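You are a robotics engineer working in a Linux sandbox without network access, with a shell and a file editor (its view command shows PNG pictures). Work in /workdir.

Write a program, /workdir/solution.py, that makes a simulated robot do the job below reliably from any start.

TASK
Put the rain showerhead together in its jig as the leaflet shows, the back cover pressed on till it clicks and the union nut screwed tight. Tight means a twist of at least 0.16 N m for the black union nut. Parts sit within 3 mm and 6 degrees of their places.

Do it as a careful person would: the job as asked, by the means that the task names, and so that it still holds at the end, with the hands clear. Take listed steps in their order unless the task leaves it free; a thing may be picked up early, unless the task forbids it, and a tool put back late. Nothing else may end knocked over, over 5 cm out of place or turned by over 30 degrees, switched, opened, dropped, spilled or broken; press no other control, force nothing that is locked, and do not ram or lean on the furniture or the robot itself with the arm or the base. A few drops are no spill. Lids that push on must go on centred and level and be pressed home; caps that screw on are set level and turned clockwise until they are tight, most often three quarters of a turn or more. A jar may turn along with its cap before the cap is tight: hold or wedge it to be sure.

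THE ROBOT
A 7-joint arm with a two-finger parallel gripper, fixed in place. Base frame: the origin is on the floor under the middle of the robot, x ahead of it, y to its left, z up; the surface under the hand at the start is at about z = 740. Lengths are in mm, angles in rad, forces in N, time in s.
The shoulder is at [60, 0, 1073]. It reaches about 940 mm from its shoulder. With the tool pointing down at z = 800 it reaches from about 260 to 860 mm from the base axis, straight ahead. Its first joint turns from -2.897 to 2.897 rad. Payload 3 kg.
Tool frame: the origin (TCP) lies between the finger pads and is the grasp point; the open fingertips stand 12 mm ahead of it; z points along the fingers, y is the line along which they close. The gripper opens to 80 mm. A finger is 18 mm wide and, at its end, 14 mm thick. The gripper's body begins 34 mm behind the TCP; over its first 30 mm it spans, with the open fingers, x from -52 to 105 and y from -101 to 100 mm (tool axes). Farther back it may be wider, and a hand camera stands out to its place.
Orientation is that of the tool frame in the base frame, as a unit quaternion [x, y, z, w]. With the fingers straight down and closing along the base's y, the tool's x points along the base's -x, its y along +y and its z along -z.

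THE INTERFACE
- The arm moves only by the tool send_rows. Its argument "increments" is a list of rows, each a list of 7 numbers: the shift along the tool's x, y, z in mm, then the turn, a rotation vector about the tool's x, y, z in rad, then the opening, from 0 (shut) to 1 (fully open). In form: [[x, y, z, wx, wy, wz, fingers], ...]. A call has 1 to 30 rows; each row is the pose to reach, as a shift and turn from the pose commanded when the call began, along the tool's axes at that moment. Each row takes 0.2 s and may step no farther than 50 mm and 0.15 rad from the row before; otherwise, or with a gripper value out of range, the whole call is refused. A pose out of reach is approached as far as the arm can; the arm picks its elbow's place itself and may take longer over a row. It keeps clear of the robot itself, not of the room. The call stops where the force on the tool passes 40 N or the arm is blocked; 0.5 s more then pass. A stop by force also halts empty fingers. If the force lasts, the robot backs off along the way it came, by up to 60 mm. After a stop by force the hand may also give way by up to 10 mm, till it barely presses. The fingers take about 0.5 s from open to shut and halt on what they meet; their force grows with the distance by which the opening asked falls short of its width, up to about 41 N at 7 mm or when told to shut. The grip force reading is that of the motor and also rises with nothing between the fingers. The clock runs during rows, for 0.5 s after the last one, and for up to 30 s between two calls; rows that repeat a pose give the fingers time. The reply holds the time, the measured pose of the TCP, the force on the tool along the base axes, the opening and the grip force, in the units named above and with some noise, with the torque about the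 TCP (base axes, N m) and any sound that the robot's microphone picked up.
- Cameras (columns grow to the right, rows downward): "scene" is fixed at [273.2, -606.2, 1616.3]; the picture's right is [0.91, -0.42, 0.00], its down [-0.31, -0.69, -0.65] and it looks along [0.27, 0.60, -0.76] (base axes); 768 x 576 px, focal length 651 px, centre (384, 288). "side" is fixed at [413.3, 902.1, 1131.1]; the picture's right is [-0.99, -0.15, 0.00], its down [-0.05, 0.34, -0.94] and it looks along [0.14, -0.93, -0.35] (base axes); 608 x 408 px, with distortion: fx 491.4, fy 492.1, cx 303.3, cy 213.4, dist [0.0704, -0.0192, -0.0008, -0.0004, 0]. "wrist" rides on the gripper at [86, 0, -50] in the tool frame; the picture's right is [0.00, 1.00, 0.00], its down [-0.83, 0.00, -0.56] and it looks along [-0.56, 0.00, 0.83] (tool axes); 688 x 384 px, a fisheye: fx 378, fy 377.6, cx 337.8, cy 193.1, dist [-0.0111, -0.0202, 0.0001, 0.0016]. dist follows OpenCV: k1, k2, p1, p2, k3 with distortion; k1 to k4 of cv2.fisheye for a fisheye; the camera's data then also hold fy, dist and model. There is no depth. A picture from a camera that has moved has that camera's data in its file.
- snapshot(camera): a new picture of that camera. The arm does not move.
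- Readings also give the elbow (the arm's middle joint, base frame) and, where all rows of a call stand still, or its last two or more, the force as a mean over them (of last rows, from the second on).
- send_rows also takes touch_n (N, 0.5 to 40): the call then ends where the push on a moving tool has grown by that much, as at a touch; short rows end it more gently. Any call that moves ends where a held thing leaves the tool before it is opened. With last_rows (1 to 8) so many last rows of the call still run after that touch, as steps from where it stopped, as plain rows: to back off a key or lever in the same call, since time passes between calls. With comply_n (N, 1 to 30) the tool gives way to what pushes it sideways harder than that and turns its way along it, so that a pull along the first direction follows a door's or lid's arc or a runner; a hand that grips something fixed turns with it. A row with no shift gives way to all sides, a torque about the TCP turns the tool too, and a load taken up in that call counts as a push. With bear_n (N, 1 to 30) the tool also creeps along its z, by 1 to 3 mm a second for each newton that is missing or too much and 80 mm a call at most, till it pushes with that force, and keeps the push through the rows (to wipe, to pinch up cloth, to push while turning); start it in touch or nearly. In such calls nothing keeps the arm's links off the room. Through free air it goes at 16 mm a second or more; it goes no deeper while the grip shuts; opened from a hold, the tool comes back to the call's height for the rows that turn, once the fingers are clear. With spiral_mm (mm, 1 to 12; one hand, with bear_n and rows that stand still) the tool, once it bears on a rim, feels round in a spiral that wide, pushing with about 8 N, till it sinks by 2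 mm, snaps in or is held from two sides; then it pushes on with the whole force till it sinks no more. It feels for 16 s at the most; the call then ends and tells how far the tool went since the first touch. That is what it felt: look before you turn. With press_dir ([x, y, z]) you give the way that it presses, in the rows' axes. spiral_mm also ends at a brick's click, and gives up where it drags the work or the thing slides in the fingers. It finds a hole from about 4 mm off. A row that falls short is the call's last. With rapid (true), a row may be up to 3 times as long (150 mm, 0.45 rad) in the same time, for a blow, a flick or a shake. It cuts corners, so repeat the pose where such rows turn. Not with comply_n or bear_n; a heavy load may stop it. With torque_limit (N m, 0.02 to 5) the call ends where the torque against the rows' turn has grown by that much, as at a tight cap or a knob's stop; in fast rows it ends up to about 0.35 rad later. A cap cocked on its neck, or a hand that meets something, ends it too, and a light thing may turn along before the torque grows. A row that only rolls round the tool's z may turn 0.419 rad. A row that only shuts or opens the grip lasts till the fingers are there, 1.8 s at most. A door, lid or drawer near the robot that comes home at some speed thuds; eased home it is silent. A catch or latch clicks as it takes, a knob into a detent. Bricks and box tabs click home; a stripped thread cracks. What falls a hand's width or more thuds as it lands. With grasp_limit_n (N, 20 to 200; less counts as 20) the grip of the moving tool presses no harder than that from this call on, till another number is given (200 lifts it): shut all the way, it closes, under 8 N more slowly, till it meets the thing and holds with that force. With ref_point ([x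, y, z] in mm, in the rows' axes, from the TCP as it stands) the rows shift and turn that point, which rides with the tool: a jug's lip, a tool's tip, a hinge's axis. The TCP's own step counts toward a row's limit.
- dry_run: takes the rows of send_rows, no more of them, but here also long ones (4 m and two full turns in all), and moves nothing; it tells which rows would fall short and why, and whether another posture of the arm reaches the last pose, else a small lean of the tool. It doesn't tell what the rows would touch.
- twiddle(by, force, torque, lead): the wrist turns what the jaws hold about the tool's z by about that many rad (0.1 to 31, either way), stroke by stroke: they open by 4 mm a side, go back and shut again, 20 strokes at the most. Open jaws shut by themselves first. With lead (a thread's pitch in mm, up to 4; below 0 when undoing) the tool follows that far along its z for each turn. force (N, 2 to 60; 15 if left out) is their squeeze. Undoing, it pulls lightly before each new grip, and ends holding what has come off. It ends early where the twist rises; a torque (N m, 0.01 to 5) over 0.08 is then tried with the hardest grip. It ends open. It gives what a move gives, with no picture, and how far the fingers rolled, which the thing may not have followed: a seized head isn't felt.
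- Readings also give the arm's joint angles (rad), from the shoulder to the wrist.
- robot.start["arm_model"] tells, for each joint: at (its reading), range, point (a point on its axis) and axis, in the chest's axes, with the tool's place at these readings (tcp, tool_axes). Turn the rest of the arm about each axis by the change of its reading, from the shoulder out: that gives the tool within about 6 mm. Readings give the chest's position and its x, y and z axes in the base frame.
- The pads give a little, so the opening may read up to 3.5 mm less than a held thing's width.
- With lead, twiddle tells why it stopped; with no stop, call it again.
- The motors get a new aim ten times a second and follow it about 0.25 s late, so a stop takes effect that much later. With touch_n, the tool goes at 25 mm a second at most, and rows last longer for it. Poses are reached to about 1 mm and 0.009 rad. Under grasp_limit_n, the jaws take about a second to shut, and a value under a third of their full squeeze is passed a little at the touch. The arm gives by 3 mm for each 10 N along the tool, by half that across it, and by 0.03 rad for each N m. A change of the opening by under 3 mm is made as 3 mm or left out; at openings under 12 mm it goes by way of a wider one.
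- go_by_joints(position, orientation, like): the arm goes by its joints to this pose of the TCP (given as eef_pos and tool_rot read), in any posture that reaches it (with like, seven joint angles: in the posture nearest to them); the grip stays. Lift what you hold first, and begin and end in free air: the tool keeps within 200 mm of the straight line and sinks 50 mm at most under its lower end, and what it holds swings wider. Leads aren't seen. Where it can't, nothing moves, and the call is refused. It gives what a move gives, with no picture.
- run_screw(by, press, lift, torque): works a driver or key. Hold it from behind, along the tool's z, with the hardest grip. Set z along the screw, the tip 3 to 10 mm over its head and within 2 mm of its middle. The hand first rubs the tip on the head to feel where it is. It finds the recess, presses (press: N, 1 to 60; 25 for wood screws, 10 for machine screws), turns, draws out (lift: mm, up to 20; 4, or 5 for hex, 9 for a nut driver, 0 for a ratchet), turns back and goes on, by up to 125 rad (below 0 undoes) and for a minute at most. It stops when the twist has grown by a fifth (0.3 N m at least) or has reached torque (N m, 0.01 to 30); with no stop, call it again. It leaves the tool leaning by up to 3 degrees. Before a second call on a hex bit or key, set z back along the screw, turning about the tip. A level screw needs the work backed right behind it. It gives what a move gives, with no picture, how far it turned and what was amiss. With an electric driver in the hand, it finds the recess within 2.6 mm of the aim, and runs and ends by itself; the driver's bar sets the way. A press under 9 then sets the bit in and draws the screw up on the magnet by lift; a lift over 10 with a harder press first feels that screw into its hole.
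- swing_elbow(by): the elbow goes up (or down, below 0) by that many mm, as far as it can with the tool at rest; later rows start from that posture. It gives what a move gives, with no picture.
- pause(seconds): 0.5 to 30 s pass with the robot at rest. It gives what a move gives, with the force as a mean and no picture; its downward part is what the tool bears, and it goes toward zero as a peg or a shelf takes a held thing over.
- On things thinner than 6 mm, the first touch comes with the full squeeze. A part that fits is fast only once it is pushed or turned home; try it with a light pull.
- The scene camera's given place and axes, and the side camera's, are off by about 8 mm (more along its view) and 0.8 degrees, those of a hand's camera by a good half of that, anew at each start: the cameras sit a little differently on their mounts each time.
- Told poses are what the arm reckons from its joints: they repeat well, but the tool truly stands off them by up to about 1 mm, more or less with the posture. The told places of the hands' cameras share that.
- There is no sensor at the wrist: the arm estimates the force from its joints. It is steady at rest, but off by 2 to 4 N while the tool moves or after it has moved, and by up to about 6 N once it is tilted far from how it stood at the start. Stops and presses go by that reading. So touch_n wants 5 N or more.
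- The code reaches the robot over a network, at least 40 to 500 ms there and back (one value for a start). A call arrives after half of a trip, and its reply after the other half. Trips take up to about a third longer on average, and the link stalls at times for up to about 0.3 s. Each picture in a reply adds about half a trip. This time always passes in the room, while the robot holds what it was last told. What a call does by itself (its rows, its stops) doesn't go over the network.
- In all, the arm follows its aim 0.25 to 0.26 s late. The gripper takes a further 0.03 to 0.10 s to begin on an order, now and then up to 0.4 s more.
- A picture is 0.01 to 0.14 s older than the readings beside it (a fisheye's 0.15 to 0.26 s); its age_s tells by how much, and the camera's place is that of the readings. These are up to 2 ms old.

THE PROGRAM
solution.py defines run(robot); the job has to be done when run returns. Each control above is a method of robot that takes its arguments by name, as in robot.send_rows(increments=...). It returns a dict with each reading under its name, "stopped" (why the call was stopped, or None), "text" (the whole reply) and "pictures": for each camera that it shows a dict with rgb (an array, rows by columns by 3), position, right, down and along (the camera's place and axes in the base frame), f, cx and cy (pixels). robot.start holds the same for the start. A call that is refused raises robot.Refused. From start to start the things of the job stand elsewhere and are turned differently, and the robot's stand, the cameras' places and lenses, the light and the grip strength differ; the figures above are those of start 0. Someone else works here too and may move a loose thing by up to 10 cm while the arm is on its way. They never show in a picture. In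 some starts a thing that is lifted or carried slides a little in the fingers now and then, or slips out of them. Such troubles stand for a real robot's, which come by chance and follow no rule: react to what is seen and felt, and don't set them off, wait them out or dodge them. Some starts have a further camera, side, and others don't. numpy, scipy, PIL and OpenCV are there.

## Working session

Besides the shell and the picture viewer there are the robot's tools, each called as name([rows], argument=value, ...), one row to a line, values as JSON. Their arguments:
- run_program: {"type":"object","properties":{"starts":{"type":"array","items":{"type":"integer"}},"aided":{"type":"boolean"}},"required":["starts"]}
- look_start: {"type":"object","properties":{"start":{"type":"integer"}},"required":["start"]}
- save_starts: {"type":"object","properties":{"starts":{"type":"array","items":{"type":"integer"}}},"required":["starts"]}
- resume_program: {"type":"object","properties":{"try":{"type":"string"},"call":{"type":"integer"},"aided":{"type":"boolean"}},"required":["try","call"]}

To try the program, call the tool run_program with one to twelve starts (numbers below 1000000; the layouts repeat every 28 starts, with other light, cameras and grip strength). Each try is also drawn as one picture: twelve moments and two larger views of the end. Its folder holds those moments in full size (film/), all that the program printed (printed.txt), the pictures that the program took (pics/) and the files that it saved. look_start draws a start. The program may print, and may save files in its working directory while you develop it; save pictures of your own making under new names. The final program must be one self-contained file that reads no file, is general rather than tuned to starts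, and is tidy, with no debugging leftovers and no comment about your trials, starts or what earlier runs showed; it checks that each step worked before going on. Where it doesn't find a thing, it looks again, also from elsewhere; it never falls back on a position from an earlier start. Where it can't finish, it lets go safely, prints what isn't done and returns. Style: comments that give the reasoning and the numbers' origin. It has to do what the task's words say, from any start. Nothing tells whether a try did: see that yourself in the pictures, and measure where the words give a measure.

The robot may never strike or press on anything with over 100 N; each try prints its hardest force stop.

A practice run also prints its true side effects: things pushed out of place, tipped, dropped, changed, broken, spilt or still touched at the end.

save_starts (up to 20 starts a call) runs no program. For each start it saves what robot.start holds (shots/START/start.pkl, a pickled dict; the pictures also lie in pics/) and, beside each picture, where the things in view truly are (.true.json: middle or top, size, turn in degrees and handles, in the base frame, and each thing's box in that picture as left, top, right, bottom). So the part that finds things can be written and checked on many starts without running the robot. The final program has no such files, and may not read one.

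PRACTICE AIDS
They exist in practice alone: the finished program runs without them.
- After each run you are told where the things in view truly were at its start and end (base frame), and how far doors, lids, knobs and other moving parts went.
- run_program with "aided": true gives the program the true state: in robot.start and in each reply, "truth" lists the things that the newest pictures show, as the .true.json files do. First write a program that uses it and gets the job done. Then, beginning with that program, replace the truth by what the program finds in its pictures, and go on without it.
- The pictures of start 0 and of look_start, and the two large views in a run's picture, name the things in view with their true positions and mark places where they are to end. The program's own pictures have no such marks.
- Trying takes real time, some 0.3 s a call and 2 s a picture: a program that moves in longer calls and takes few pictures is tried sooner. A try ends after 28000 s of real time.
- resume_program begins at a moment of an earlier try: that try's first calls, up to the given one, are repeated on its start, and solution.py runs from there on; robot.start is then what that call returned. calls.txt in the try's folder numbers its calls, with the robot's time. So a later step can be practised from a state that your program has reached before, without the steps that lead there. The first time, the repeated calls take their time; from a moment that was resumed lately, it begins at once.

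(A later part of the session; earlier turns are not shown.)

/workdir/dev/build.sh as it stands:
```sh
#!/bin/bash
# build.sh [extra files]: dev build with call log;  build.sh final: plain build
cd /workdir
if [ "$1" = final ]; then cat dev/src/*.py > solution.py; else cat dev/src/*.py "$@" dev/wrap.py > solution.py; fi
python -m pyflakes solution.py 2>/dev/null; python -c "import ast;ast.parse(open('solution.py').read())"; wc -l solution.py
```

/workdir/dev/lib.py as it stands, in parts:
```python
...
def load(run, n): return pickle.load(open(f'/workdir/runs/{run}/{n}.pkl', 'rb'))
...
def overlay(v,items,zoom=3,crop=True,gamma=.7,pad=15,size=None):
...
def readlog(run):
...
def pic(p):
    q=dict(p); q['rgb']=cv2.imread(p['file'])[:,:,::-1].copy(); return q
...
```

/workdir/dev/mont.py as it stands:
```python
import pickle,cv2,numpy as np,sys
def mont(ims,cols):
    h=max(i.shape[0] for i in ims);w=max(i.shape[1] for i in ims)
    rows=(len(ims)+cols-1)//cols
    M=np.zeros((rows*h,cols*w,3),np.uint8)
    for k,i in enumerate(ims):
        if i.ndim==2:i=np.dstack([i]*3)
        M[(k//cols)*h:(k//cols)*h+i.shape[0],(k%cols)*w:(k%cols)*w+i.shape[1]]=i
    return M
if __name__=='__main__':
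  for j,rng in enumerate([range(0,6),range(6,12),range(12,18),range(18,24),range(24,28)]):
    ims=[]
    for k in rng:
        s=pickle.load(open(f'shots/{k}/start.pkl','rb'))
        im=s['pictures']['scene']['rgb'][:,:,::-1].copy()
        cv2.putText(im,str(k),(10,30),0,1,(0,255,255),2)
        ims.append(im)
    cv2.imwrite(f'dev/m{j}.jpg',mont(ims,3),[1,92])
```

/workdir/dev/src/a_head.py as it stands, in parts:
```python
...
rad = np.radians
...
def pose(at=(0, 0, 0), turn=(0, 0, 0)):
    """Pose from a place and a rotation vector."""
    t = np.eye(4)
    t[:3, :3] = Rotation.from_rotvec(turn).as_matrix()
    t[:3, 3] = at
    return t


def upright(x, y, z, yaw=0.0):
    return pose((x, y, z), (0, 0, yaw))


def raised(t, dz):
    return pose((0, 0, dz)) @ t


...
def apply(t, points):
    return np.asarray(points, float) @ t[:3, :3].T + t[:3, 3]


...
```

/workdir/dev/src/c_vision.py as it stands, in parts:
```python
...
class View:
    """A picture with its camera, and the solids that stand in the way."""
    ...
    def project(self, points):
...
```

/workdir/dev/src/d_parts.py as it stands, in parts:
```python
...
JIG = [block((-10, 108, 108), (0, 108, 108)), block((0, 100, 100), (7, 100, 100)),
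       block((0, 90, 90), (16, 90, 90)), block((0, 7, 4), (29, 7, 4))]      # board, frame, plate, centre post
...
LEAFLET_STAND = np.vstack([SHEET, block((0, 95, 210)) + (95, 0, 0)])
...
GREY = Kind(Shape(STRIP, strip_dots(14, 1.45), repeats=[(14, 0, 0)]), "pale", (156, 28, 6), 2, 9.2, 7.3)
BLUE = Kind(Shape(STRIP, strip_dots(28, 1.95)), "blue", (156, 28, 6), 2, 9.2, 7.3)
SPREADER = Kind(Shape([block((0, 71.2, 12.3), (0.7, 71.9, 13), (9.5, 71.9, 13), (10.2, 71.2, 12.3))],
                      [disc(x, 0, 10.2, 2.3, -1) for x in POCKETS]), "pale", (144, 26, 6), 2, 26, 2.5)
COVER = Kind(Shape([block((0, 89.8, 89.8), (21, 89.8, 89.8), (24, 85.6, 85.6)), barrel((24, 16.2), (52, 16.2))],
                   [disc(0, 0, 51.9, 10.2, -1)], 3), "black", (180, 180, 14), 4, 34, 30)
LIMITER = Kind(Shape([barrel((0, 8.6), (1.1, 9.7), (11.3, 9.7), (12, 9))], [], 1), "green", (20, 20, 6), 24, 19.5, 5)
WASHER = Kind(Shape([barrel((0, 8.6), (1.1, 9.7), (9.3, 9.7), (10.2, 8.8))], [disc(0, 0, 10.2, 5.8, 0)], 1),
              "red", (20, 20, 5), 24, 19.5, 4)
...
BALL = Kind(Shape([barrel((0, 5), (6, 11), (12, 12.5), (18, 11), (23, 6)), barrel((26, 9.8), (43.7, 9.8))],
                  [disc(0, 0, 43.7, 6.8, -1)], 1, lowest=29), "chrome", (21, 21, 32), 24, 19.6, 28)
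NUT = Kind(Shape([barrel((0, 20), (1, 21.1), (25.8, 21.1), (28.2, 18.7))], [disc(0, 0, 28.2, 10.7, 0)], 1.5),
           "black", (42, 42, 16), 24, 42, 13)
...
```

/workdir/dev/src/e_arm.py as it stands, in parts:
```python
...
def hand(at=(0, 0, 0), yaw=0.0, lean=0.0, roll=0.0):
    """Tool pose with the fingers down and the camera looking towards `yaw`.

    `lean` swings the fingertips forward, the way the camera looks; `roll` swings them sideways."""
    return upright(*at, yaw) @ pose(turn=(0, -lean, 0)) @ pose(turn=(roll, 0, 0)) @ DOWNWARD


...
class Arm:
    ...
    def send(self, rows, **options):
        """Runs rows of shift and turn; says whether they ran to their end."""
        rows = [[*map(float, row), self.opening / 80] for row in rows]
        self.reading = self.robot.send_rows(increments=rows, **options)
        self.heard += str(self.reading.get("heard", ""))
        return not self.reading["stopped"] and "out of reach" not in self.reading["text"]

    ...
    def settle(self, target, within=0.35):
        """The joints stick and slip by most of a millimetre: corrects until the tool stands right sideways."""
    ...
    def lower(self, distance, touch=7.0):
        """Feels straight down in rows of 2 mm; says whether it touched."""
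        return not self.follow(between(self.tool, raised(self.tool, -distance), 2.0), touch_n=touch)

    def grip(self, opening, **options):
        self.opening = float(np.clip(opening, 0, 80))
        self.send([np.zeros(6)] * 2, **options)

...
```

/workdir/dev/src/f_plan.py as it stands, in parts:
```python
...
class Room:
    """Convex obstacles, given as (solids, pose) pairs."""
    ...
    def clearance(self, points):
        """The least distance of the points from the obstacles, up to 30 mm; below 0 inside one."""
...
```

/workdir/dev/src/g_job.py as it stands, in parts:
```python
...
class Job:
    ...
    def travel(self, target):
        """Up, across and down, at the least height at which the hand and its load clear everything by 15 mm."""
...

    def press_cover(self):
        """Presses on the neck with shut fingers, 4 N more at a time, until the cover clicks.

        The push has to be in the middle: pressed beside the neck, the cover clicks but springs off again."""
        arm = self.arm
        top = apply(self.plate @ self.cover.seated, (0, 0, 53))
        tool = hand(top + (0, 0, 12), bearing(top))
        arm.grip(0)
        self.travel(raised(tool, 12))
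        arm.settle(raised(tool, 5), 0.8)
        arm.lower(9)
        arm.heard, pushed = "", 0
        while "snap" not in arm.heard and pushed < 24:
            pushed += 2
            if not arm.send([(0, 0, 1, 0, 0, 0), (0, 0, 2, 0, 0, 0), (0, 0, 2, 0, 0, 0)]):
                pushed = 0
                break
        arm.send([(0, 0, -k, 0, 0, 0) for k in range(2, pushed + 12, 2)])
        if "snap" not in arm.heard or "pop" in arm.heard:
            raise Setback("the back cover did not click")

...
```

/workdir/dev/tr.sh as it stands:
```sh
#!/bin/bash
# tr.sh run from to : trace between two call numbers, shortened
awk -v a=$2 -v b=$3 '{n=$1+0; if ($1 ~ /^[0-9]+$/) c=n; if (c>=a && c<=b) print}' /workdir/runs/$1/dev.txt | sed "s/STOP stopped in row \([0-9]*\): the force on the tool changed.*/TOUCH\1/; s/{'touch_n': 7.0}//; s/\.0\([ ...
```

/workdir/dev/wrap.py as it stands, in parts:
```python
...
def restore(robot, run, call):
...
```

```bash
cd /workdir; for s in 2 3 6; do echo == $s; grep -n "press_cover\|snap\|pop\|FIT inspect.*shower" runs/019_start$s/dev.txt | sed "s/STOP stopped in row \([0-9]*\): the force on the tool changed.*/TOUCH\1/; s/, /,/g; s/  */ /g; s/<run//g; s/<attempt//; s/ Mz=[-0-9.]*//; s/^[0-9]*://; s/press_cover//" | cut -c1-140; done
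```

```text
== 2
 155 FIT inspect s=0.85 d=[-0.2 0.2 0.9 -0.0 0.1 -0.1] est [644.5,-93.8,788.5] true shower [643.0,-93.0,789.0] 180.0 0 [762.0,815.0]
155 
 156 t=318 grip< n=2 p=[623.5,-92.9,878.7] F=[2.5,-0.2,1.2] w=0.0/32.8 
 157 t=320 move<travel< n=6 p=[644.0,-92.8,839.6] F=[0.7,0.6,0.0] w=0.0/32.5 
 158 t=321 move<settle< n=2 p=[642.8,-93.8,831.9] F=[0.6,0.0,0.8] w=0.0/31.5 
 159 t=322 move<settle< n=2 p=[644.0,-92.5,832.1] F=[0.4,-0.7,-0.4] w=0.0/32.4 
 160 t=324 lower< n=5 {'touch_n': 7.0} p=[644.1,-93.0,827.6] F=[-0.4,1.2,1.6] w=0.0/32.8 TOUCH5
 161 t=326  n=3 p=[644.2,-93.0,827.5] F=[-1.0,0.9,5.0] w=0.0/32.2 
 162 t=328  n=3 p=[644.2,-92.9,827.4] F=[-1.5,-0.4,9.4] w=0.0/32.4 
 163 t=329  n=3 p=[644.3,-93.0,827.4] F=[-4.3,0.5,14.2] w=0.0/32.6 
 164 t=331  n=3 p=[644.3,-92.9,827.3] F=[-4.5,-0.9,18.7] w=0.0/32.6 
 165 t=332  n=3 p=[644.4,-92.9,827.2] F=[-5.7,-1.3,23.3] w=0.0/32.4 
 166 t=334  n=3 p=[644.3,-93.0,827.0] F=[-7.2,-1.8,27.3] w=0.0/32.0 snap 
 167 t=337  n=11 p=[644.3,-92.5,837.7] F=[0.3,-0.1,0.0] w=0.0/32.7 pop 
167 SETBACK in : the back cover did not click
168 
 169 t=340 grip< n=2 p=[644.1,-92.1,887.6] F=[2.3,0.4,-2.0] w=0.0/32.7 
 170 t=342 move<travel< n=7 p=[643.6,-93.4,838.9] F=[1.3,1.0,0.8] w=0.0/32.6 
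 171 t=343 move<settle< n=2 p=[642.8,-92.7,832.3] F=[0.9,1.1,1.5] w=0.0/32.6 
 172 t=345 move<settle< n=2 p=[644.3,-93.2,832.5] F=[0.3,1.8,1.3] w=0.0/32.8 
 173 t=347 lower< n=5 {'touch_n': 7.0} p=[644.1,-93.7,827.8] F=[0.4,0.3,1.1] w=0.0/32.7 TOUCH5
 174 t=348  n=3 p=[644.0,-93.5,827.7] F=[0.3,-1.3,5.1] w=0.0/32.7 
 175 t=350  n=3 p=[644.2,-93.7,827.7] F=[-1.9,-0.3,9.9] w=0.0/32.2 
 176 t=351  n=3 p=[644.2,-93.6,827.6] F=[-2.4,-1.8,14.3] w=0.0/32.8 
 177 t=353  n=3 p=[644.3,-93.6,827.5] F=[-3.8,-2.0,19.0] w=0.0/32.4 
 178 t=354  n=3 p=[644.3,-93.6,827.5] F=[-5.3,-2.3,23.6] w=0.0/32.6 
 179 t=356  n=3 p=[644.3,-93.6,827.5] F=[-6.8,-2.4,28.3] w=0.0/32.5 
 180 t=357  n=3 p=[644.3,-93.6,827.5] F=[-8.3,-2.6,33.0] w=0.0/32.5 
 181 t=359  n=3 p=[644.3,-93.6,827.5] F=[-9.6,-2.9,37.6] w=0.0/32.4 
 182 t=360  n=3 p=[644.5,-93.3,826.6] F=[-3.1,0.5,5.3] w=0.0/0.3 snap STOP stopped in row 3: the force on the tool passed its limit at 41 N 
 183 t=362  n=5 p=[644.9,-93.8,835.3] F=[1.0,-0.6,-0.9] w=0.0/0.0 
 185 FIT inspect s=0.85 d=[-0.1 -0.0 -0.3 0.0 0.1 0.0] est [644.5,-94.1,787.3] true shower [643.0,-94.0,788.0] -180.0 0 [761.0,814.0]
== 3
 201 FIT inspect s=0.42 d=[2.0 0.2 1.4 -0.4 0.1 -0.1] est [645.4,-144.9,788.3] true shower [644.0,-145.0,789.0] 0.0 0 [762.0,815.0]
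201 
 202 t=313 grip< n=2 p=[623.6,-145.6,878.1] F=[-0.4,-1.1,0.9] w=0.0/25.6 
 203 t=315 move<travel< n=7 p=[646.7,-144.4,839.0] F=[0.0,-1.0,0.6] w=0.0/24.7 
 204 t=316 move<settle< n=2 p=[646.3,-144.5,832.0] F=[1.0,-1.5,0.8] w=0.0/25.3 
 205 t=317 lower< n=5 {'touch_n': 7.0} p=[646.3,-144.1,827.5] F=[0.5,-1.8,1.1] w=0.0/25.3 TOUCH5
 206 t=318  n=3 p=[646.4,-144.1,827.5] F=[-0.7,-1.2,5.4] w=0.0/25.1 
 207 t=320  n=3 p=[646.5,-144.1,827.4] F=[-2.4,-1.0,9.6] w=0.0/25.4 
 208 t=321  n=3 p=[646.6,-144.1,827.3] F=[-4.4,-0.5,14.3] w=0.0/25.1 
 209 t=322  n=3 p=[646.7,-144.2,827.2] F=[-5.7,0.1,18.3] w=0.0/24.9 
 210 t=323  n=3 p=[647.0,-144.0,827.0] F=[-7.1,0.2,21.8] w=0.0/24.8 snap 
 211 t=326  n=10 p=[646.1,-144.4,837.1] F=[0.4,-0.6,1.2] w=0.0/25.1 
 213 FIT inspect s=0.90 d=[0.2 -0.4 1.1 0.0 0.5 -0.3] est [643.4,-145.5,787.5] true shower [644.0,-144.0,788.0] 0.0 0 [761.0,815.0]
 232 t=352 lower<put<install n=4 {'touch_n': 7.0} p=[644.8,-143.4,827.9] F=[-0.5,-1.1,1.1] w=18.5/35.9 pop TOUCH4
== 6
 169 FIT inspect s=0.86 d=[0.6 0.2 0.5 0.0 0.1 0.2] est [645.0,105.0,788.1] true shower [644.0,106.0,789.0] -90.0 0 [762.0,815.0]
169 
 170 t=338 grip< n=2 p=[622.7,105.7,877.5] F=[-1.1,-0.6,0.2] w=0.0/35.1 
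 171 t=340 move<travel< n=7 p=[643.9,106.1,840.0] F=[-0.2,0.2,-0.8] w=0.0/34.8 
 172 t=341 move<settle< n=2 p=[645.1,105.6,832.2] F=[-1.0,-1.5,-0.5] w=0.0/34.8 
 173 t=343 move<settle< n=2 p=[643.7,105.8,831.3] F=[-0.5,-0.9,0.2] w=0.0/34.2 
 174 t=344 lower< n=5 {'touch_n': 7.0} p=[643.8,105.8,827.8] F=[-1.3,-0.1,0.0] w=0.0/34.8 TOUCH4
 175 t=346  n=3 p=[643.8,105.8,827.7] F=[-2.6,-0.5,4.1] w=0.0/34.8 
 176 t=347  n=3 p=[643.9,105.9,827.6] F=[-4.4,-0.9,8.4] w=0.0/34.6 
 177 t=349  n=3 p=[644.0,105.9,827.6] F=[-6.1,-1.2,12.8] w=0.0/34.5 
 178 t=350  n=3 p=[644.0,105.9,827.5] F=[-7.8,-1.5,17.1] w=0.0/34.8 
 179 t=352  n=3 p=[644.1,106.0,827.4] F=[-9.2,-1.9,21.2] w=0.0/35.0 
 180 t=354  n=3 p=[644.4,105.9,827.1] F=[-10.2,-2.1,25.2] w=0.0/34.4 snap 
 181 t=357  n=11 p=[644.6,105.7,838.1] F=[-0.8,-0.7,-0.7] w=0.0/34.7 
 183 FIT inspect s=0.82 d=[0.7 0.2 -0.1 0.0 0.5 0.2] est [645.4,105.0,787.5] true shower [644.0,106.0,788.0] -90.0 0 [761.0,815.0]
 197 t=384 lower<put<install n=4 {'touch_n': 7.0} p=[643.5,106.2,827.8] F=[-0.1,-0.4,0.7] w=18.2/45.0 pop 
```

```bash
cd /workdir; python - <<'E'
exec(open('/workdir/dev/lib.py').read())
L=readlog('019_start6')
for t in L[169][2]['truth']: print({k:v for k,v in t.items() if k!='box'})
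print(L[180][2]['text'][-300:])
E
cat > dev/x1.py <<'E'

def run(robot):
    job=restore(robot,'019_start6',169); arm=job.arm
    def say(tag):
        r=arm.reading
        t=[u for u in r.get('truth',[]) if 'cover' in u['name']]
        print(tag,r['eef_pos'],r['ft_force'],r.get('heard',''),(r['stopped'] or '')[:0],t and t[0]['foot_top_z'])
    def step(*d): arm.send([(*d,0,0,0)]*3)
    top=apply(job.plate@job.cover.seated,(0,0,53)); tool=hand(top+(0,0,12),0)
    arm.grip(0); job.travel(raised(tool,12)); arm.settle(raised(tool,5),0.8); arm.lower(9); say('touch')
    for k in range(7):
        step(0,0,2); step(-0.5,0,0) if 0 else None
        if k>3: say('push')
    for d in ((2,0),(1,0),(-3,0),(0,2),(0,-4),(0,2)):
        step(*d,0); say(f'side {d}')
    step(1.5,0,0)
    for k in range(2): step(0,0,2); say('push')
    arm.send([(0,0,-k,0,0,0) for k in range(2,28,2)]); say('off')
    arm.lower(14); say('touch')
E
dev/build.sh dev/x1.py
```

```text
{'name': 'grey nozzle strip', 'centre': [706.0, 106.0, 761.0], 'size': [156.0, 28.0, 15.0], 'yaw': -90.0, 'tilt': 0, 'foot_top_z': [754.0, 769.0]}
{'name': 'blue nozzle strip', 'centre': [620.0, 106.0, 761.0], 'size': [156.0, 28.0, 15.0], 'yaw': -90.0, 'tilt': 0, 'foot_top_z': [754.0, 769.0]}
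{'name': 'blue nozzle strip', 'centre': [668.0, 106.0, 761.0], 'size': [156.0, 28.0, 15.0], 'yaw': -90.0, 'tilt': 0, 'foot_top_z': [754.0, 769.0]}
{'name': 'grey nozzle strip', 'centre': [580.0, 106.0, 761.0], 'size': [156.0, 28.0, 15.0], 'yaw': -90.0, 'tilt': 0, 'foot_top_z': [754.0, 769.0]}
{'name': 'white water spreader', 'centre': [643.0, 106.0, 774.0], 'size': [26.0, 144.0, 10.0], 'yaw': -90.0, 'tilt': 0, 'foot_top_z': [769.0, 779.0]}
{'name': 'green flow limiter', 'centre': [540.0, -30.0, 746.0], 'size': [20.0, 20.0, 12.0], 'yaw': 66.0, 'tilt': 0, 'foot_top_z': [740.0, 752.0]}
{'name': 'red strainer washer', 'centre': [775.0, -269.0, 745.0], 'size': [20.0, 20.0, 10.0], 'yaw': 154.0, 'tilt': 0, 'foot_top_z': [740.0, 750.0]}
{'name': 'chrome ball joint', 'centre': [549.0, -269.0, 762.0], 'size': [25.0, 25.0, 44.0], 'yaw': -92.0, 'tilt': 0, 'foot_top_z': [740.0, 784.0]}
{'name': 'shower back cover', 'centre': [644.0, 106.0, 789.0], 'size': [180.0, 180.0, 53.0], 'yaw': -90.0, 'tilt': 0, 'foot_top_z': [762.0, 815.0]}
{'name': 'black union nut', 'centre': [539.0, -117.0, 754.0], 'size': [42.0, 42.0, 28.0], 'yaw': -3.0, 'tilt': 0, 'foot_top_z': [740.0, 768.0]}
{'name': 'shower face plate', 'centre': [643.0, 106.0, 764.0], 'size': [180.0, 180.0, 29.0], 'yaw': -90.0, 'tilt': 0, 'foot_top_z': [750.0, 779.0]}
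{'name': 'showerhead leaflet', 'centre': [956.0, 201.0, 873.0], 'size': [420.0, 193.0, 265.0], 'yaw': -90.0, 'tilt': 0, 'foot_top_z': [740.0, 1005.0]}
 0.0
grip_force: 34.4
joint angles: [-0.159, 0.541, 0.335, 2.04, -0.297, 0.609, 0.22]
elbow: [290.9, -8.8, 1304.0]
joints allow a turn about the tool's z of: [2.618, -4.363]
chest position: [-0.8, -0.2, 1073.1]
chest axes: [[1.0, 0.0, 0.0007], [0.0, 1.0, 0.0001], [-0.0007, -0.0001, 1.0]]
heard: snap
1213 solution.py
```

resume_program(try="019_start6", call=169, aided=true)

```text
start 6: the program ran to its end; ended at 373 s after 22 calls; force stops 0; side effects: rain cover is still touched; picture: runs/020_start6/film.png
truly, at the start (base frame, mm): grey nozzle strip middle [475.0, 231.0, 747.0], turned -101.0 degrees; blue nozzle strip middle [669.0, 367.0, 747.0], turned -87.0 degrees; blue nozzle strip middle [602.0, 390.0, 747.0], turned -93.0 degrees; grey nozzle strip middle [784.0, 435.0, 747.0], turned -91.0 degrees; white water spreader middle [475.0, 547.0, 745.0], turned -94.0 degrees; green flow limiter middle [540.0, -30.0, 746.0], turned 66.0 degrees; red strainer washer middle [775.0, -269.0, 745.0], turned 154.0 degrees; chrome ball joint middle [549.0, -269.0, 762.0], turned -92.0 degrees; shower back cover middle [691.0, -129.0, 767.0], turned -87.0 degrees; black union nut middle [539.0, -117.0, 754.0], turned -3.0 degrees
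truly, at the end (base frame, mm): grey nozzle strip middle [705.0, 106.0, 761.0], turned -90.0 degrees; blue nozzle strip middle [619.0, 106.0, 761.0], turned -90.0 degrees; blue nozzle strip middle [667.0, 106.0, 761.0], turned -90.0 degrees; grey nozzle strip middle [579.0, 106.0, 761.0], turned -90.0 degrees; white water spreader middle [642.0, 106.0, 774.0], turned -90.0 degrees; green flow limiter middle [540.0, -30.0, 746.0], turned 66.0 degrees; red strainer washer middle [775.0, -269.0, 745.0], turned 154.0 degrees; chrome ball joint middle [549.0, -269.0, 762.0], turned -92.0 degrees; shower back cover middle [643.0, 106.0, 788.0], turned -90.0 degrees; black union nut middle [539.0, -117.0, 754.0], turned -3.0 degrees; shower face plate middle [642.0, 106.0, 764.0], turned -90.0 degrees; showerhead leaflet middle [956.0, 201.0, 873.0], turned -90.0 degrees
touch [644.6, 106.4, 827.7] [-1.3, -0.1, 0.2]   [762.0, 815.0]
push [644.8, 106.3, 827.4] [-6.7, -0.8, 20.1]   [762.0, 815.0]
push [645.2, 106.4, 827.3] [-7.3, -0.8, 23.7]   [761.0, 815.0]
push [645.2, 106.4, 827.1] [-10.1, -1.6, 28.9] snap  [761.0, 815.0]
side (2, 0) [645.1, 106.4, 827.2] [-4.0, -0.7, 27.0]   [761.0, 815.0]
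side (1, 0) [645.1, 106.5, 827.2] [-2.7, -2.2, 26.7]   [761.0, 815.0]
side (-3, 0) [645.2, 106.5, 827.1] [-9.9, -1.7, 28.9]   [761.0, 815.0]
side (0, 2) [645.2, 106.5, 827.1] [-11.1, -4.4, 29.6]   [761.0, 815.0]
side (0, -4) [645.2, 106.5, 827.1] [-10.4, 2.4, 28.9]   [761.0, 815.0]
side (0, 2) [645.2, 106.5, 827.1] [-9.9, -1.7, 29.1]   [761.0, 815.0]
push [645.2, 106.5, 827.2] [-7.0, -2.1, 30.0]   [761.0, 815.0]
push [645.2, 106.6, 827.1] [-8.6, -2.5, 34.3]   [761.0, 815.0]
off [642.4, 105.9, 835.5] [-0.4, -0.5, -0.3]   [761.0, 815.0]
touch [642.4, 106.2, 827.2] [-1.8, -0.1, 0.6]   [761.0, 815.0]
```

```bash
cd /workdir; cat > dev/x1.py <<'E'

def run(robot):
    job=restore(robot,'019_start6',169); arm=job.arm
    def say(tag):
        r=arm.reading
        t=[u for u in r.get('truth',[]) if 'cover' in u['name']]
        print(tag,r['eef_pos'],r['ft_force'],arm.heard,(r['stopped'] or '')[:0],t and t[0]['foot_top_z']); arm.heard=''
    def step(*d): arm.send([(*d,0,0,0)]*3)
    C=job.plate@job.cover.seated
    S=((70,0),(0,70),(-70,0),(0,-70))
    def at(x,y,z):
        tool=hand(C[:3,3]+(x,y,z+12),0); job.travel(raised(tool,5)); arm.settle(raised(tool,5),1); arm.lower(9); step(0,0,1.5)
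    def off(n): arm.send([(0,0,-k,0,0,0) for k in range(2,n+8,2)])
    def probe(tag):
        z=[]
        for x,y in S:
            at(x,y,24); z.append((arm.reading['eef_pos'][2],arm.reading['ft_force'][2])); off(2)
        print(tag,z,arm.heard); arm.heard=''
    arm.grip(0); probe('before')
    at(0,0,53); n=0
    while 'snap' not in arm.heard and n<14: step(0,0,2); n+=2
    say('push'); off(n); say('off'); probe('after')
    for x,y in S:
        at(x,y,24); say('at')
        for k in range(6): step(0,0,2)
        say(f'pushed {x} {y}'); off(14)
    probe('round')
    at(0,0,53); say('neck'); off(4)
E
dev/build.sh dev/x1.py
```

```text
1222 solution.py
```

resume_program(try="019_start6", call=169, aided=true)

```text
start 6: the program ran to its end; ended at 535 s after 106 calls; force stops 0; side effects: none; picture: runs/021_start6/film.png
truly, at the start (base frame, mm): grey nozzle strip middle [475.0, 231.0, 747.0], turned -101.0 degrees; blue nozzle strip middle [669.0, 367.0, 747.0], turned -87.0 degrees; blue nozzle strip middle [602.0, 390.0, 747.0], turned -93.0 degrees; grey nozzle strip middle [784.0, 435.0, 747.0], turned -91.0 degrees; white water spreader middle [475.0, 547.0, 745.0], turned -94.0 degrees; green flow limiter middle [540.0, -30.0, 746.0], turned 66.0 degrees; red strainer washer middle [775.0, -269.0, 745.0], turned 154.0 degrees; chrome ball joint middle [549.0, -269.0, 762.0], turned -92.0 degrees; shower back cover middle [691.0, -129.0, 767.0], turned -87.0 degrees; black union nut middle [539.0, -117.0, 754.0], turned -3.0 degrees
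truly, at the end (base frame, mm): green flow limiter middle [540.0, -30.0, 746.0], turned 66.0 degrees; red strainer washer middle [775.0, -269.0, 745.0], turned 154.0 degrees; chrome ball joint middle [549.0, -269.0, 762.0], turned -92.0 degrees; shower back cover middle [644.0, 106.0, 788.0], turned -90.0 degrees; black union nut middle [539.0, -117.0, 754.0], turned -3.0 degrees; shower face plate middle [643.0, 106.0, 764.0], turned -90.0 degrees; showerhead leaflet middle [956.0, 201.0, 873.0], turned -90.0 degrees
before [(798.3, 4.2), (798.4, 4.6), (798.4, 4.4), (798.5, 4.6)] 
push [644.9, 106.3, 826.8] [-9.2, -1.4, 27.7] snap  [761.0, 815.0]
off [644.4, 105.7, 831.8] [-1.1, -1.0, -0.2]   [761.0, 815.0]
after [(797.5, 4.1), (797.8, 5.1), (798.0, 5.3), (797.8, 4.4)] 
at [714.4, 105.3, 797.3] [-1.3, -0.9, 4.1]   [761.0, 815.0]
pushed 70 0 [714.4, 105.3, 797.2] [-11.6, -2.6, 25.8]   [761.0, 815.0]
at [643.7, 175.6, 797.8] [-1.4, -1.9, 5.4]   [761.0, 815.0]
pushed 0 70 [643.8, 175.8, 797.4] [-11.0, -4.9, 28.8]   [761.0, 815.0]
at [574.4, 106.7, 798.3] [-2.4, -0.8, 4.7]   [761.0, 815.0]
pushed -70 0 [574.3, 106.7, 798.1] [-13.8, -3.7, 30.7]   [761.0, 815.0]
at [643.9, 36.0, 797.9] [-2.0, -0.7, 5.4]   [761.0, 815.0]
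pushed 0 -70 [643.9, 35.9, 797.6] [-12.3, -2.4, 29.8]   [761.0, 815.0]
round [(797.4, 9.3), (797.9, 4.0), (798.2, 2.6), (797.9, 5.7)] 
neck [644.8, 106.2, 827.1] [-2.2, -1.0, 4.6]   [761.0, 815.0]
```

```bash
cd /workdir; python - <<'E'
s=open('dev/x1.py').read()
s=s[:s.index("    arm.grip(0); probe('before')")]
s+='''    def push(limit,side=(0,0),stop=True):
        n=0; F0=np.array([-1,-0.7,0])
        while not (stop and 'snap' in arm.heard) and arm.reading['ft_force'][2]<limit:
            F=np.array(arm.reading['ft_force'])-F0
            d=np.r_[(F[:2]-side)/4-(0.4,0),-1.5]
            step(*(arm.tool[:3,:3].T@d)); n+=1.5
            if arm.reading['stopped']: break
            if arm.reading['ft_force'][2]>18: print('   ',arm.reading['eef_pos'],arm.reading['ft_force'],arm.heard)
        return int(n)
    arm.grip(0)
    at(0,0,53); n=push(35,stop=False)
    say('push'); off(n); say('off'); probe('after')
    at(-70,0,24); n=push(28,(8,0),False); say('near'); off(n); probe('after')
    at(0,0,53); say('neck'); off(4)
'''
open('dev/x1.py','w').write(s)
E
dev/build.sh dev/x1.py
```

```text
1226 solution.py
```

resume_program(try="019_start6", call=169, aided=true)

```text
start 6: the program ran to its end; ended at 466 s after 71 calls; force stops 0; side effects: none; picture: runs/022_start6/film.png
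truly, at the start (base frame, mm): grey nozzle strip middle [475.0, 231.0, 747.0], turned -101.0 degrees; blue nozzle strip middle [669.0, 367.0, 747.0], turned -87.0 degrees; blue nozzle strip middle [602.0, 390.0, 747.0], turned -93.0 degrees; grey nozzle strip middle [784.0, 435.0, 747.0], turned -91.0 degrees; white water spreader middle [475.0, 547.0, 745.0], turned -94.0 degrees; green flow limiter middle [540.0, -30.0, 746.0], turned 66.0 degrees; red strainer washer middle [775.0, -269.0, 745.0], turned 154.0 degrees; chrome ball joint middle [549.0, -269.0, 762.0], turned -92.0 degrees; shower back cover middle [691.0, -129.0, 767.0], turned -87.0 degrees; black union nut middle [539.0, -117.0, 754.0], turned -3.0 degrees
truly, at the end (base frame, mm): green flow limiter middle [540.0, -30.0, 746.0], turned 66.0 degrees; red strainer washer middle [775.0, -269.0, 745.0], turned 154.0 degrees; chrome ball joint middle [549.0, -269.0, 762.0], turned -92.0 degrees; shower back cover middle [643.0, 106.0, 788.0], turned -90.0 degrees; black union nut middle [539.0, -117.0, 754.0], turned -3.0 degrees; shower face plate middle [643.0, 106.0, 764.0], turned -90.0 degrees; showerhead leaflet middle [956.0, 201.0, 873.0], turned -90.0 degrees
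    [644.0, 106.0, 827.4] [-1.1, -0.1, 19.6] 
    [644.0, 106.2, 827.3] [-1.4, -1.3, 23.5] 
    [644.0, 106.3, 827.3] [-2.1, -1.9, 25.5] 
    [644.0, 106.0, 826.4] [-1.9, -1.6, 27.4] snap
    [644.0, 106.1, 826.4] [-2.0, -1.1, 29.1] snap
    [643.9, 106.1, 826.4] [0.4, -1.7, 32.2] snap
    [643.9, 106.1, 826.4] [-0.4, -1.9, 34.4] snap
    [643.9, 106.1, 826.4] [-0.9, 0.4, 38.2] snap
push [643.9, 106.1, 826.4] [-0.9, 0.4, 38.2] snap  [761.0, 814.0]
off [638.1, 104.9, 832.8] [0.0, -1.6, -0.6]   [761.0, 814.0]
after [(797.2, 4.7), (797.3, 10.2), (797.2, 3.4), (797.3, 3.5)] 
    [572.9, 106.1, 797.1] [5.5, -0.2, 18.5] 
    [572.9, 106.1, 797.0] [7.7, -0.8, 22.1] 
    [572.9, 106.1, 797.0] [6.9, -1.0, 24.6] 
    [572.8, 106.1, 797.0] [7.4, 0.0, 28.5] 
near [572.8, 106.1, 797.0] [7.4, 0.0, 28.5]   [761.0, 814.0]
after [(797.1, 3.8), (797.5, 4.6), (797.4, 2.6), (797.1, 9.6)] 
neck [643.9, 105.8, 826.7] [-1.2, -1.2, 2.9]   [761.0, 814.0]
```

```bash
cd /workdir; cat >> dev/lib.py <<'E'
class Fake: start={'grip_width':80}
class Run:
    def __init__(s,run):
        s.run=run; s.L=readlog(run); s.S=[]
        with open(f'/workdir/runs/{run}/states.pkl','rb') as f:
            try:
                while 1: s.S.append(pickle.load(f))
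            except EOFError: pass
    def job(s,call):
        st=[x for x in s.S if x[0]<=call][-1][2]; job=Job(Fake)
        job.plate,job.leaflet,job.grasp=st['plate'],st['leaflet'],st['grasp']; vars(job.arm).update(st['arm'])
        for p in job.parts:
            vars(p).update(st['parts'][p.name])
            if p.name==st['held']: job.held=p
        return job
    def view(s,call):
        w=[r['grip_width'] for n,k,r in s.L[:call] if 'grip_width' in r][-1]; r=s.L[call][2]
        v=View(pic(r['pictures']['wrist']),s.S[-1][2]['arm']['mount'],w); v.truth=r.get('truth',[]); v.name=f'{s.run[4:]} {call}'; v.call=call; return v
    def snaps(s): return [i for i,(n,k,r) in enumerate(s.L) if n=='snapshot' and 'wrist' in r['pictures']]
def tpose(t,kind):
    return upright(*t['centre'][:2],t['foot_top_z'][0],rad(t['yaw']+90*(kind is SPREADER)))
E
dev/tr.sh 019_start5 0 0;  dev/tr.sh 019_start5 28 62 | grep -v "settle\|find\|->"
```

```text
0 find_plate
28 take grey strip 4
28 plan grey strip 4
 plan: part [365.3 727.4 740.0 0.0 0.0 129.7] grasp [-22.0 0.0 19.3 0.0 0.0 0] twist 1.18 reach 20
 29 t=92 move<travel<look_from n=20 p=[392.7,680.3,1068.3] F=[-2.2,0.2,0.5] w=22.2/0.0 
 30 t=94 move<travel<look_from n=9 p=[378.3,709.8,853.9] F=[-0.2,1.3,0] w=22.2/0.1 
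 31 FIT follow_up s=0.94 d=[-0.6 3.2 0.2 -0.0 -0.0 0.1] est [363.2,724.9,747.7] true grey [362,723,747] -50.0 0 [740,755]
 32 t=97 move<travel<look_from n=7 p=[376.5,707,794.4] F=[0.2,-0.4,-1.6] w=22.2/0.1 
 33 FIT follow_up s=0.96 d=[-0.5 0.2 0.4 -0.0 -0.0 0] est [363.3,724.5,748.1] true grey [362,723,747] -50.0 0 [740,755]
 36 t=102 lower<take n=8 p=[376.9,707.4,759.3] F=[0.5,1,1] w=22.2/0.0 
 37 t=103 grip<take n=2 p=[376.8,707.3,759.2] F=[0.2,0,-0.1] w=8.6/46.4 
 38 FIT check_grip s=0.84 d=[1.9 0.0 -0.5 -0.1 -1.8 -0.1] est [362.7,726.2,747.6] true grey [362,724,747] -50.0 0 [740,755]
38 put grey strip 4
 39 t=107 move<travel<put n=14 p=[458.7,434.2,803.6] F=[0.1,3.5,-1.3] w=8.6/45.7 
 40 FIT check_grip s=0.90 d=[-0.5 -0.1 0.6 0.1 0.1 -0.2] est [443.8,451.1,791.8] true grey [443,449,791] -45.0 2 [781,802]
 40 FIT measure_head s=0.98 d=[-0.3 -0.1 0.0 -0.1 -0.1 0] 
 43 t=112 lower<put n=5 p=[458.1,434.8,774.9] F=[-0.9,-0.4,2.3] w=8.6/45.6 TOUCH5
 44 t=113 grip<put n=2 p=[458.5,433.6,774.8] F=[0,0.6,0.3] w=12.5/0.1 
 45 t=114 move<put n=3 p=[457.8,434.2,835.3] F=[0.6,1.5,-0.7] w=12.6/0.1 
45 inspect grey strip 4
 46 t=116 move<travel<look_from n=7 p=[502,479.2,870.9] F=[0.5,1.3,-1.4] w=12.6/0.0 
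 47 FIT measure_head s=1.00 d=[0.2 1.7 2.4 1.2 -0.0 -0.2] 
 47 FIT inspect s=0.86 d=[0.5 0.9 1.0 1.8 -0.8 -0.1] est [440.5,449.9,765.4] true grey [441,449,767] -45.0 2 [759,775]
 seated [0.5 63.9 5.0 1.8 -0.8 -0.1]
47 take blue strip 3
47 plan blue strip 3
 plan: part [433.8 612.2 740.0 0.0 0.0 44.9] grasp [-22.0 0.0 20.4 -10.0 0.0 0] twist -0.18 reach 92
 48 t=126 move<travel<look_from n=19 p=[418.4,596,855.7] F=[-0.3,-1.1,-0.7] w=22.6/0.1 
 49 FIT follow_up s=0.95 d=[-1.3 0.4 0.2 0.0 -0.0 -0] est [432.5,611.6,747.7] true blue [431,610,747] 45.0 0 [740,755]
 50 t=129 move<travel<look_from n=7 p=[417,595.2,795.9] F=[0.4,-0.3,-0.5] w=22.6/0.0 
 51 FIT follow_up s=0.93 d=[0.1 -0.2 0.3 0.0 -0.0 -0.1] est [432.7,611.6,748] true blue [431,610,747] 45.0 0 [740,755]
 53 t=133 lower<take n=7 p=[416.2,595.5,765] F=[-1.4,-0.1,-0.4] w=22.6/0.1 TOUCH7
 54 t=134 move<take n=2 p=[417,594.7,796.3] F=[-1.9,1.3,-1.3] w=22.6/0.0 
54 SETBACK in take: the hand met something on the way down to the blue strip 3
54 recover
 55 t=135 move<recover n=3 p=[416.7,594.8,846.5] F=[-1.6,-1.2,-3] w=22.6/0.1 
55 take blue strip 3
55 plan blue strip 3
 plan: part [432.7 611.6 740.5 0.0 -0.0 44.7] grasp [-22.0 0.0 20.4 -10.0 0.0 0] twist -0.18 reach 93
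 56 t=141 move<travel<look_from n=6 p=[416.9,595.3,856] F=[-0.6,0.2,-0.9] w=22.6/0.1 
 57 FIT follow_up s=0.97 d=[0.3 -0.0 0.3 0.0 -0.0 0] est [432.9,611.7,748.4] true blue [431,610,747] 45.0 0 [740,755]
 58 t=144 move<travel<look_from n=7 p=[416.7,596.1,796.1] F=[-1.8,1.1,-2.3] w=22.6/0.0 
 59 FIT follow_up s=0.93 d=[-1.0 0.2 0.1 0.0 -0.0 -0.1] est [432.1,611.2,748.4] true blue [431,610,747] 45.0 0 [740,755]
 62 t=148 lower<take n=7 p=[416.2,595.3,765.1] F=[-2,0.2,0.5] w=22.7/0.1 TOUCH7
```

```bash
cd /workdir; ls shots/5 shots/5/pics; cat > dev/t10.py <<'E'
exec(open('/workdir/dev/lib.py').read())
def truths(k):
    T={}
    for f in glob.glob(f'/workdir/shots/{k}/**/*.true.json',recursive=True):
        d=json.load(open(f)); d=d if isinstance(d,list) else d.get('things',d.get('truth'))
        for t in d: T[tuple(t['centre'])]=t
    return list(T.values())
KN={'grey':GREY,'blue':BLUE,'white':SPREADER,'green':LIMITER,'red':WASHER,'chrome':BALL,'black':NUT}
def kind_of(t): return COVER if 'cover' in t['name'] else KN.get(t['name'].split()[0])
def job_of(k):
    T=truths(k); j=Job(Fake)
    for t in T:
        if 'plate' in t['name']: j.plate=upright(*t['centre'][:2],750,rad(t['yaw']))
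        elif 'leaflet' in t['name']:
            j.leaflet=upright(*t['centre'][:2],740,rad(t['yaw']+90))@pose((-97,0,0))
        else:
            kind=kind_of(t); p=[p for p in j.parts if p.kind is kind and p.where is None][0]; p.where=tpose(t,kind)
    return j
if __name__=='__main__':
  for k in range(28):
    j=job_of(k); out=[]
    for p in j.parts:
        if p.where is None: out.append('?'+p.name); continue
        pts=apply(p.where,p.kind.shape.points); pts[:,2]=745
        dj=Room([(JIG,j.plate)]).clearance(pts) if j.plate is not None else 99
        do=Room([(q.kind.shape.solids,q.where) for q in j.parts if q is not p and q.where is not None]).clearance(pts)
        dl=Room([([LEAFLET_STAND],j.leaflet)]).clearance(pts) if j.leaflet is not None else 99
        s=''.join(f' {n}{d:.0f}' for n,d in (('J',dj),('O',do),('L',dl)) if d<(20 if n!='L' else 30))
        if s: out.append(p.name.split()[0]+s)
    print(k,'noplate'*(j.plate is None),'noleaf'*(j.leaflet is None),'; '.join(out))
E
python dev/t10.py
```

```text
shots/5:
pics
start.pkl

shots/5/pics:
000_scene.json
000_scene.png
000_scene.true.json
000_side.json
000_side.png
000_side.true.json
000_wrist.json
000_wrist.png
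000_wrist.true.json
0 noplate noleaf 
1  noleaf grey J11
2  noleaf blue J15; grey J11; back J5
3 noplate noleaf blue O17; grey O17
4  noleaf 
5 noplate noleaf grey O19; blue O18
6 noplate noleaf 
7  noleaf 
8  noleaf ball J8
9 noplate noleaf blue O18
10  noleaf strainer J7
11  noleaf grey J17
12  noleaf 
13  noleaf grey O19
14  noleaf 
15  noleaf strainer J3
16  noleaf blue J3; strainer J5
17 noplate noleaf 
18 noplate noleaf 
19  noleaf 
20 noplate noleaf 
21  noleaf blue J13; blue O18
22 noplate noleaf blue O20; spreader O19
23  noleaf 
24   flow J13; ball J9
25  noleaf grey J14 O19; blue J19
26  noleaf grey J11
27 noplate noleaf 
```

```bash
cd /workdir; for s in 2 6; do grep -A30 "take ball" runs/019_start$s/dev.txt | grep "FIT\|plan:" | cut -c1-150; done; cat > dev/t11.py <<'E'
exec(open('/workdir/dev/lib.py').read())
ims=[]
for run in ('019_start2','019_start6'):
    R=Run(run)
    for c in R.snaps()[-2:]:
        v=R.view(c); t=[t for t in v.truth if 'ball' in t['name']][0]
        ims.append(overlay(v,[(BALL.shape,tpose(t,BALL))],size=(320,400),pad=45,gamma=.8))
cv2.imwrite('/workdir/dev/o.png',mont(ims,4))
E
python dev/t11.py
```

```text
   plan: part [491.3 -404.3 740.0 0.0 0.0 -15.0] grasp [0.0 0.0 40.0 0.0 0.0 0.0] twist 0.43 reach 209
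  225 FIT follow_up s=0.85 d=[1.8 -0.7 -0.1 -0.0 0.0 0.0] est [492.9, -405.4, 761.8] true chrome [493.0, -405.0, 762.0] 132.0 0 [740.0, 784.0]
  227 FIT follow_up s=0.58 d=[1.5 0.4 -0.3 0.0 0.0 -0.0] est [494.5, -405.5, 761.5] true chrome [493.0, -405.0, 762.0] 132.0 0 [740.0, 784.0]
   plan: part [501.0 -407.3 740.0 0.0 0.0 -15.0] grasp [0.0 0.0 40.0 0.0 0.0 0.0] twist 0.42 reach 200
  229 FIT follow_up s=0.75 d=[-8.2 -0.2 -0.1 -0.0 -0.0 0.0] est [493.1, -405.3, 761.8] true chrome [493.0, -405.0, 762.0] 132.0 0 [740.0, 784.0]
   plan: part [493.1 -405.3 739.9 -0.0 -0.0 -15.0] grasp [0.0 0.0 40.0 0.0 0.0 0.0] twist 0.43 reach 207
  231 FIT follow_up s=0.70 d=[-0.2 -0.2 -0.1 -0.0 -0.0 0.0] est [492.9, -405.5, 761.7] true chrome [493.0, -405.0, 762.0] 132.0 0 [740.0, 784.0]
  233 FIT follow_up s=0.66 d=[1.8 0.7 -0.3 0.0 0.0 0.0] est [494.8, -405.3, 761.4] true chrome [493.0, -405.0, 762.0] 132.0 0 [740.0, 784.0]
  238 FIT check_grip s=0.00 d=[0.4 0.3 0.5 -0.1 1.0 -0.0] est [495.2, -405.6, 761.4] true chrome [493.0, -405.0, 762.0] 132.0 1 [740.0, 784.0]
   plan: part [550.4 -270.5 740.0 0.0 0.0 -0.0] grasp [0.0 0.0 40.0 0.0 0.0 0.0] twist 0.46 reach 239
  225 FIT follow_up s=0.52 d=[-2.5 -0.1 -0.0 0.0 -0.0 -0.0] est [547.8, -270.6, 761.8] true chrome [549.0, -269.0, 762.0] -92.0 0 [740.0, 784.0]
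  227 FIT follow_up s=0.76 d=[-2.2 0.1 0.2 0.0 -0.0 -0.0] est [548.3, -270.3, 762.0] true chrome [549.0, -269.0, 762.0] -92.0 0 [740.0, 784.0]
  231 FIT check_grip s=0.00 d=[0.6 -0.1 0.6 0.1 1.0 0.0] est [549.3, -270.8, 762.2] true chrome [549.0, -270.0, 762.0] -92.0 0 [740.0, 784.0]
```

View /workdir/dev/o.png

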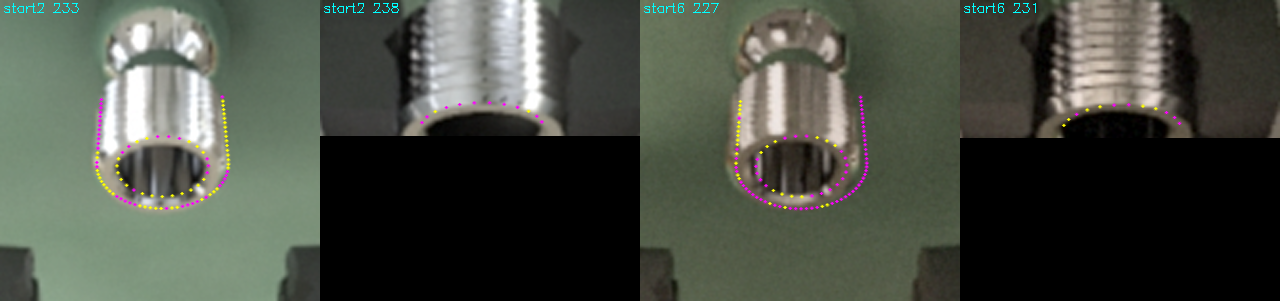

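```bash
cd /workdir; cat > dev/t11.py <<'E'
exec(open('/workdir/dev/lib.py').read())
ims=[]
def crop(v,P,r,size):
    uv=v.project(np.array([P],float))[0]; s=r*378/np.linalg.norm(v.eye-P)
    M=np.array([[size/2/s,0,size/2-uv[0]*size/2/s],[0,size/2/s,size/2-uv[1]*size/2/s]])
    return cv2.warpAffine((255*(v.rgb[:,:,::-1]/255.)**.8).astype('uint8'),M,(size,size),flags=cv2.INTER_CUBIC)
if __name__=='__main__':
  for run,cs in (('019_start2',(231,233,238)),('019_start6',(225,227,231))):
    R=Run(run)
    for c in cs:
        v=R.view(c); t=[t for t in v.truth if 'ball' in t['name']][0]
        ims.append(crop(v,np.array(t['centre'])+(0,0,4),30,400))
  cv2.imwrite('/workdir/dev/o.png',mont(ims,3))
E
python dev/t11.py
```

```text
(no output)
```

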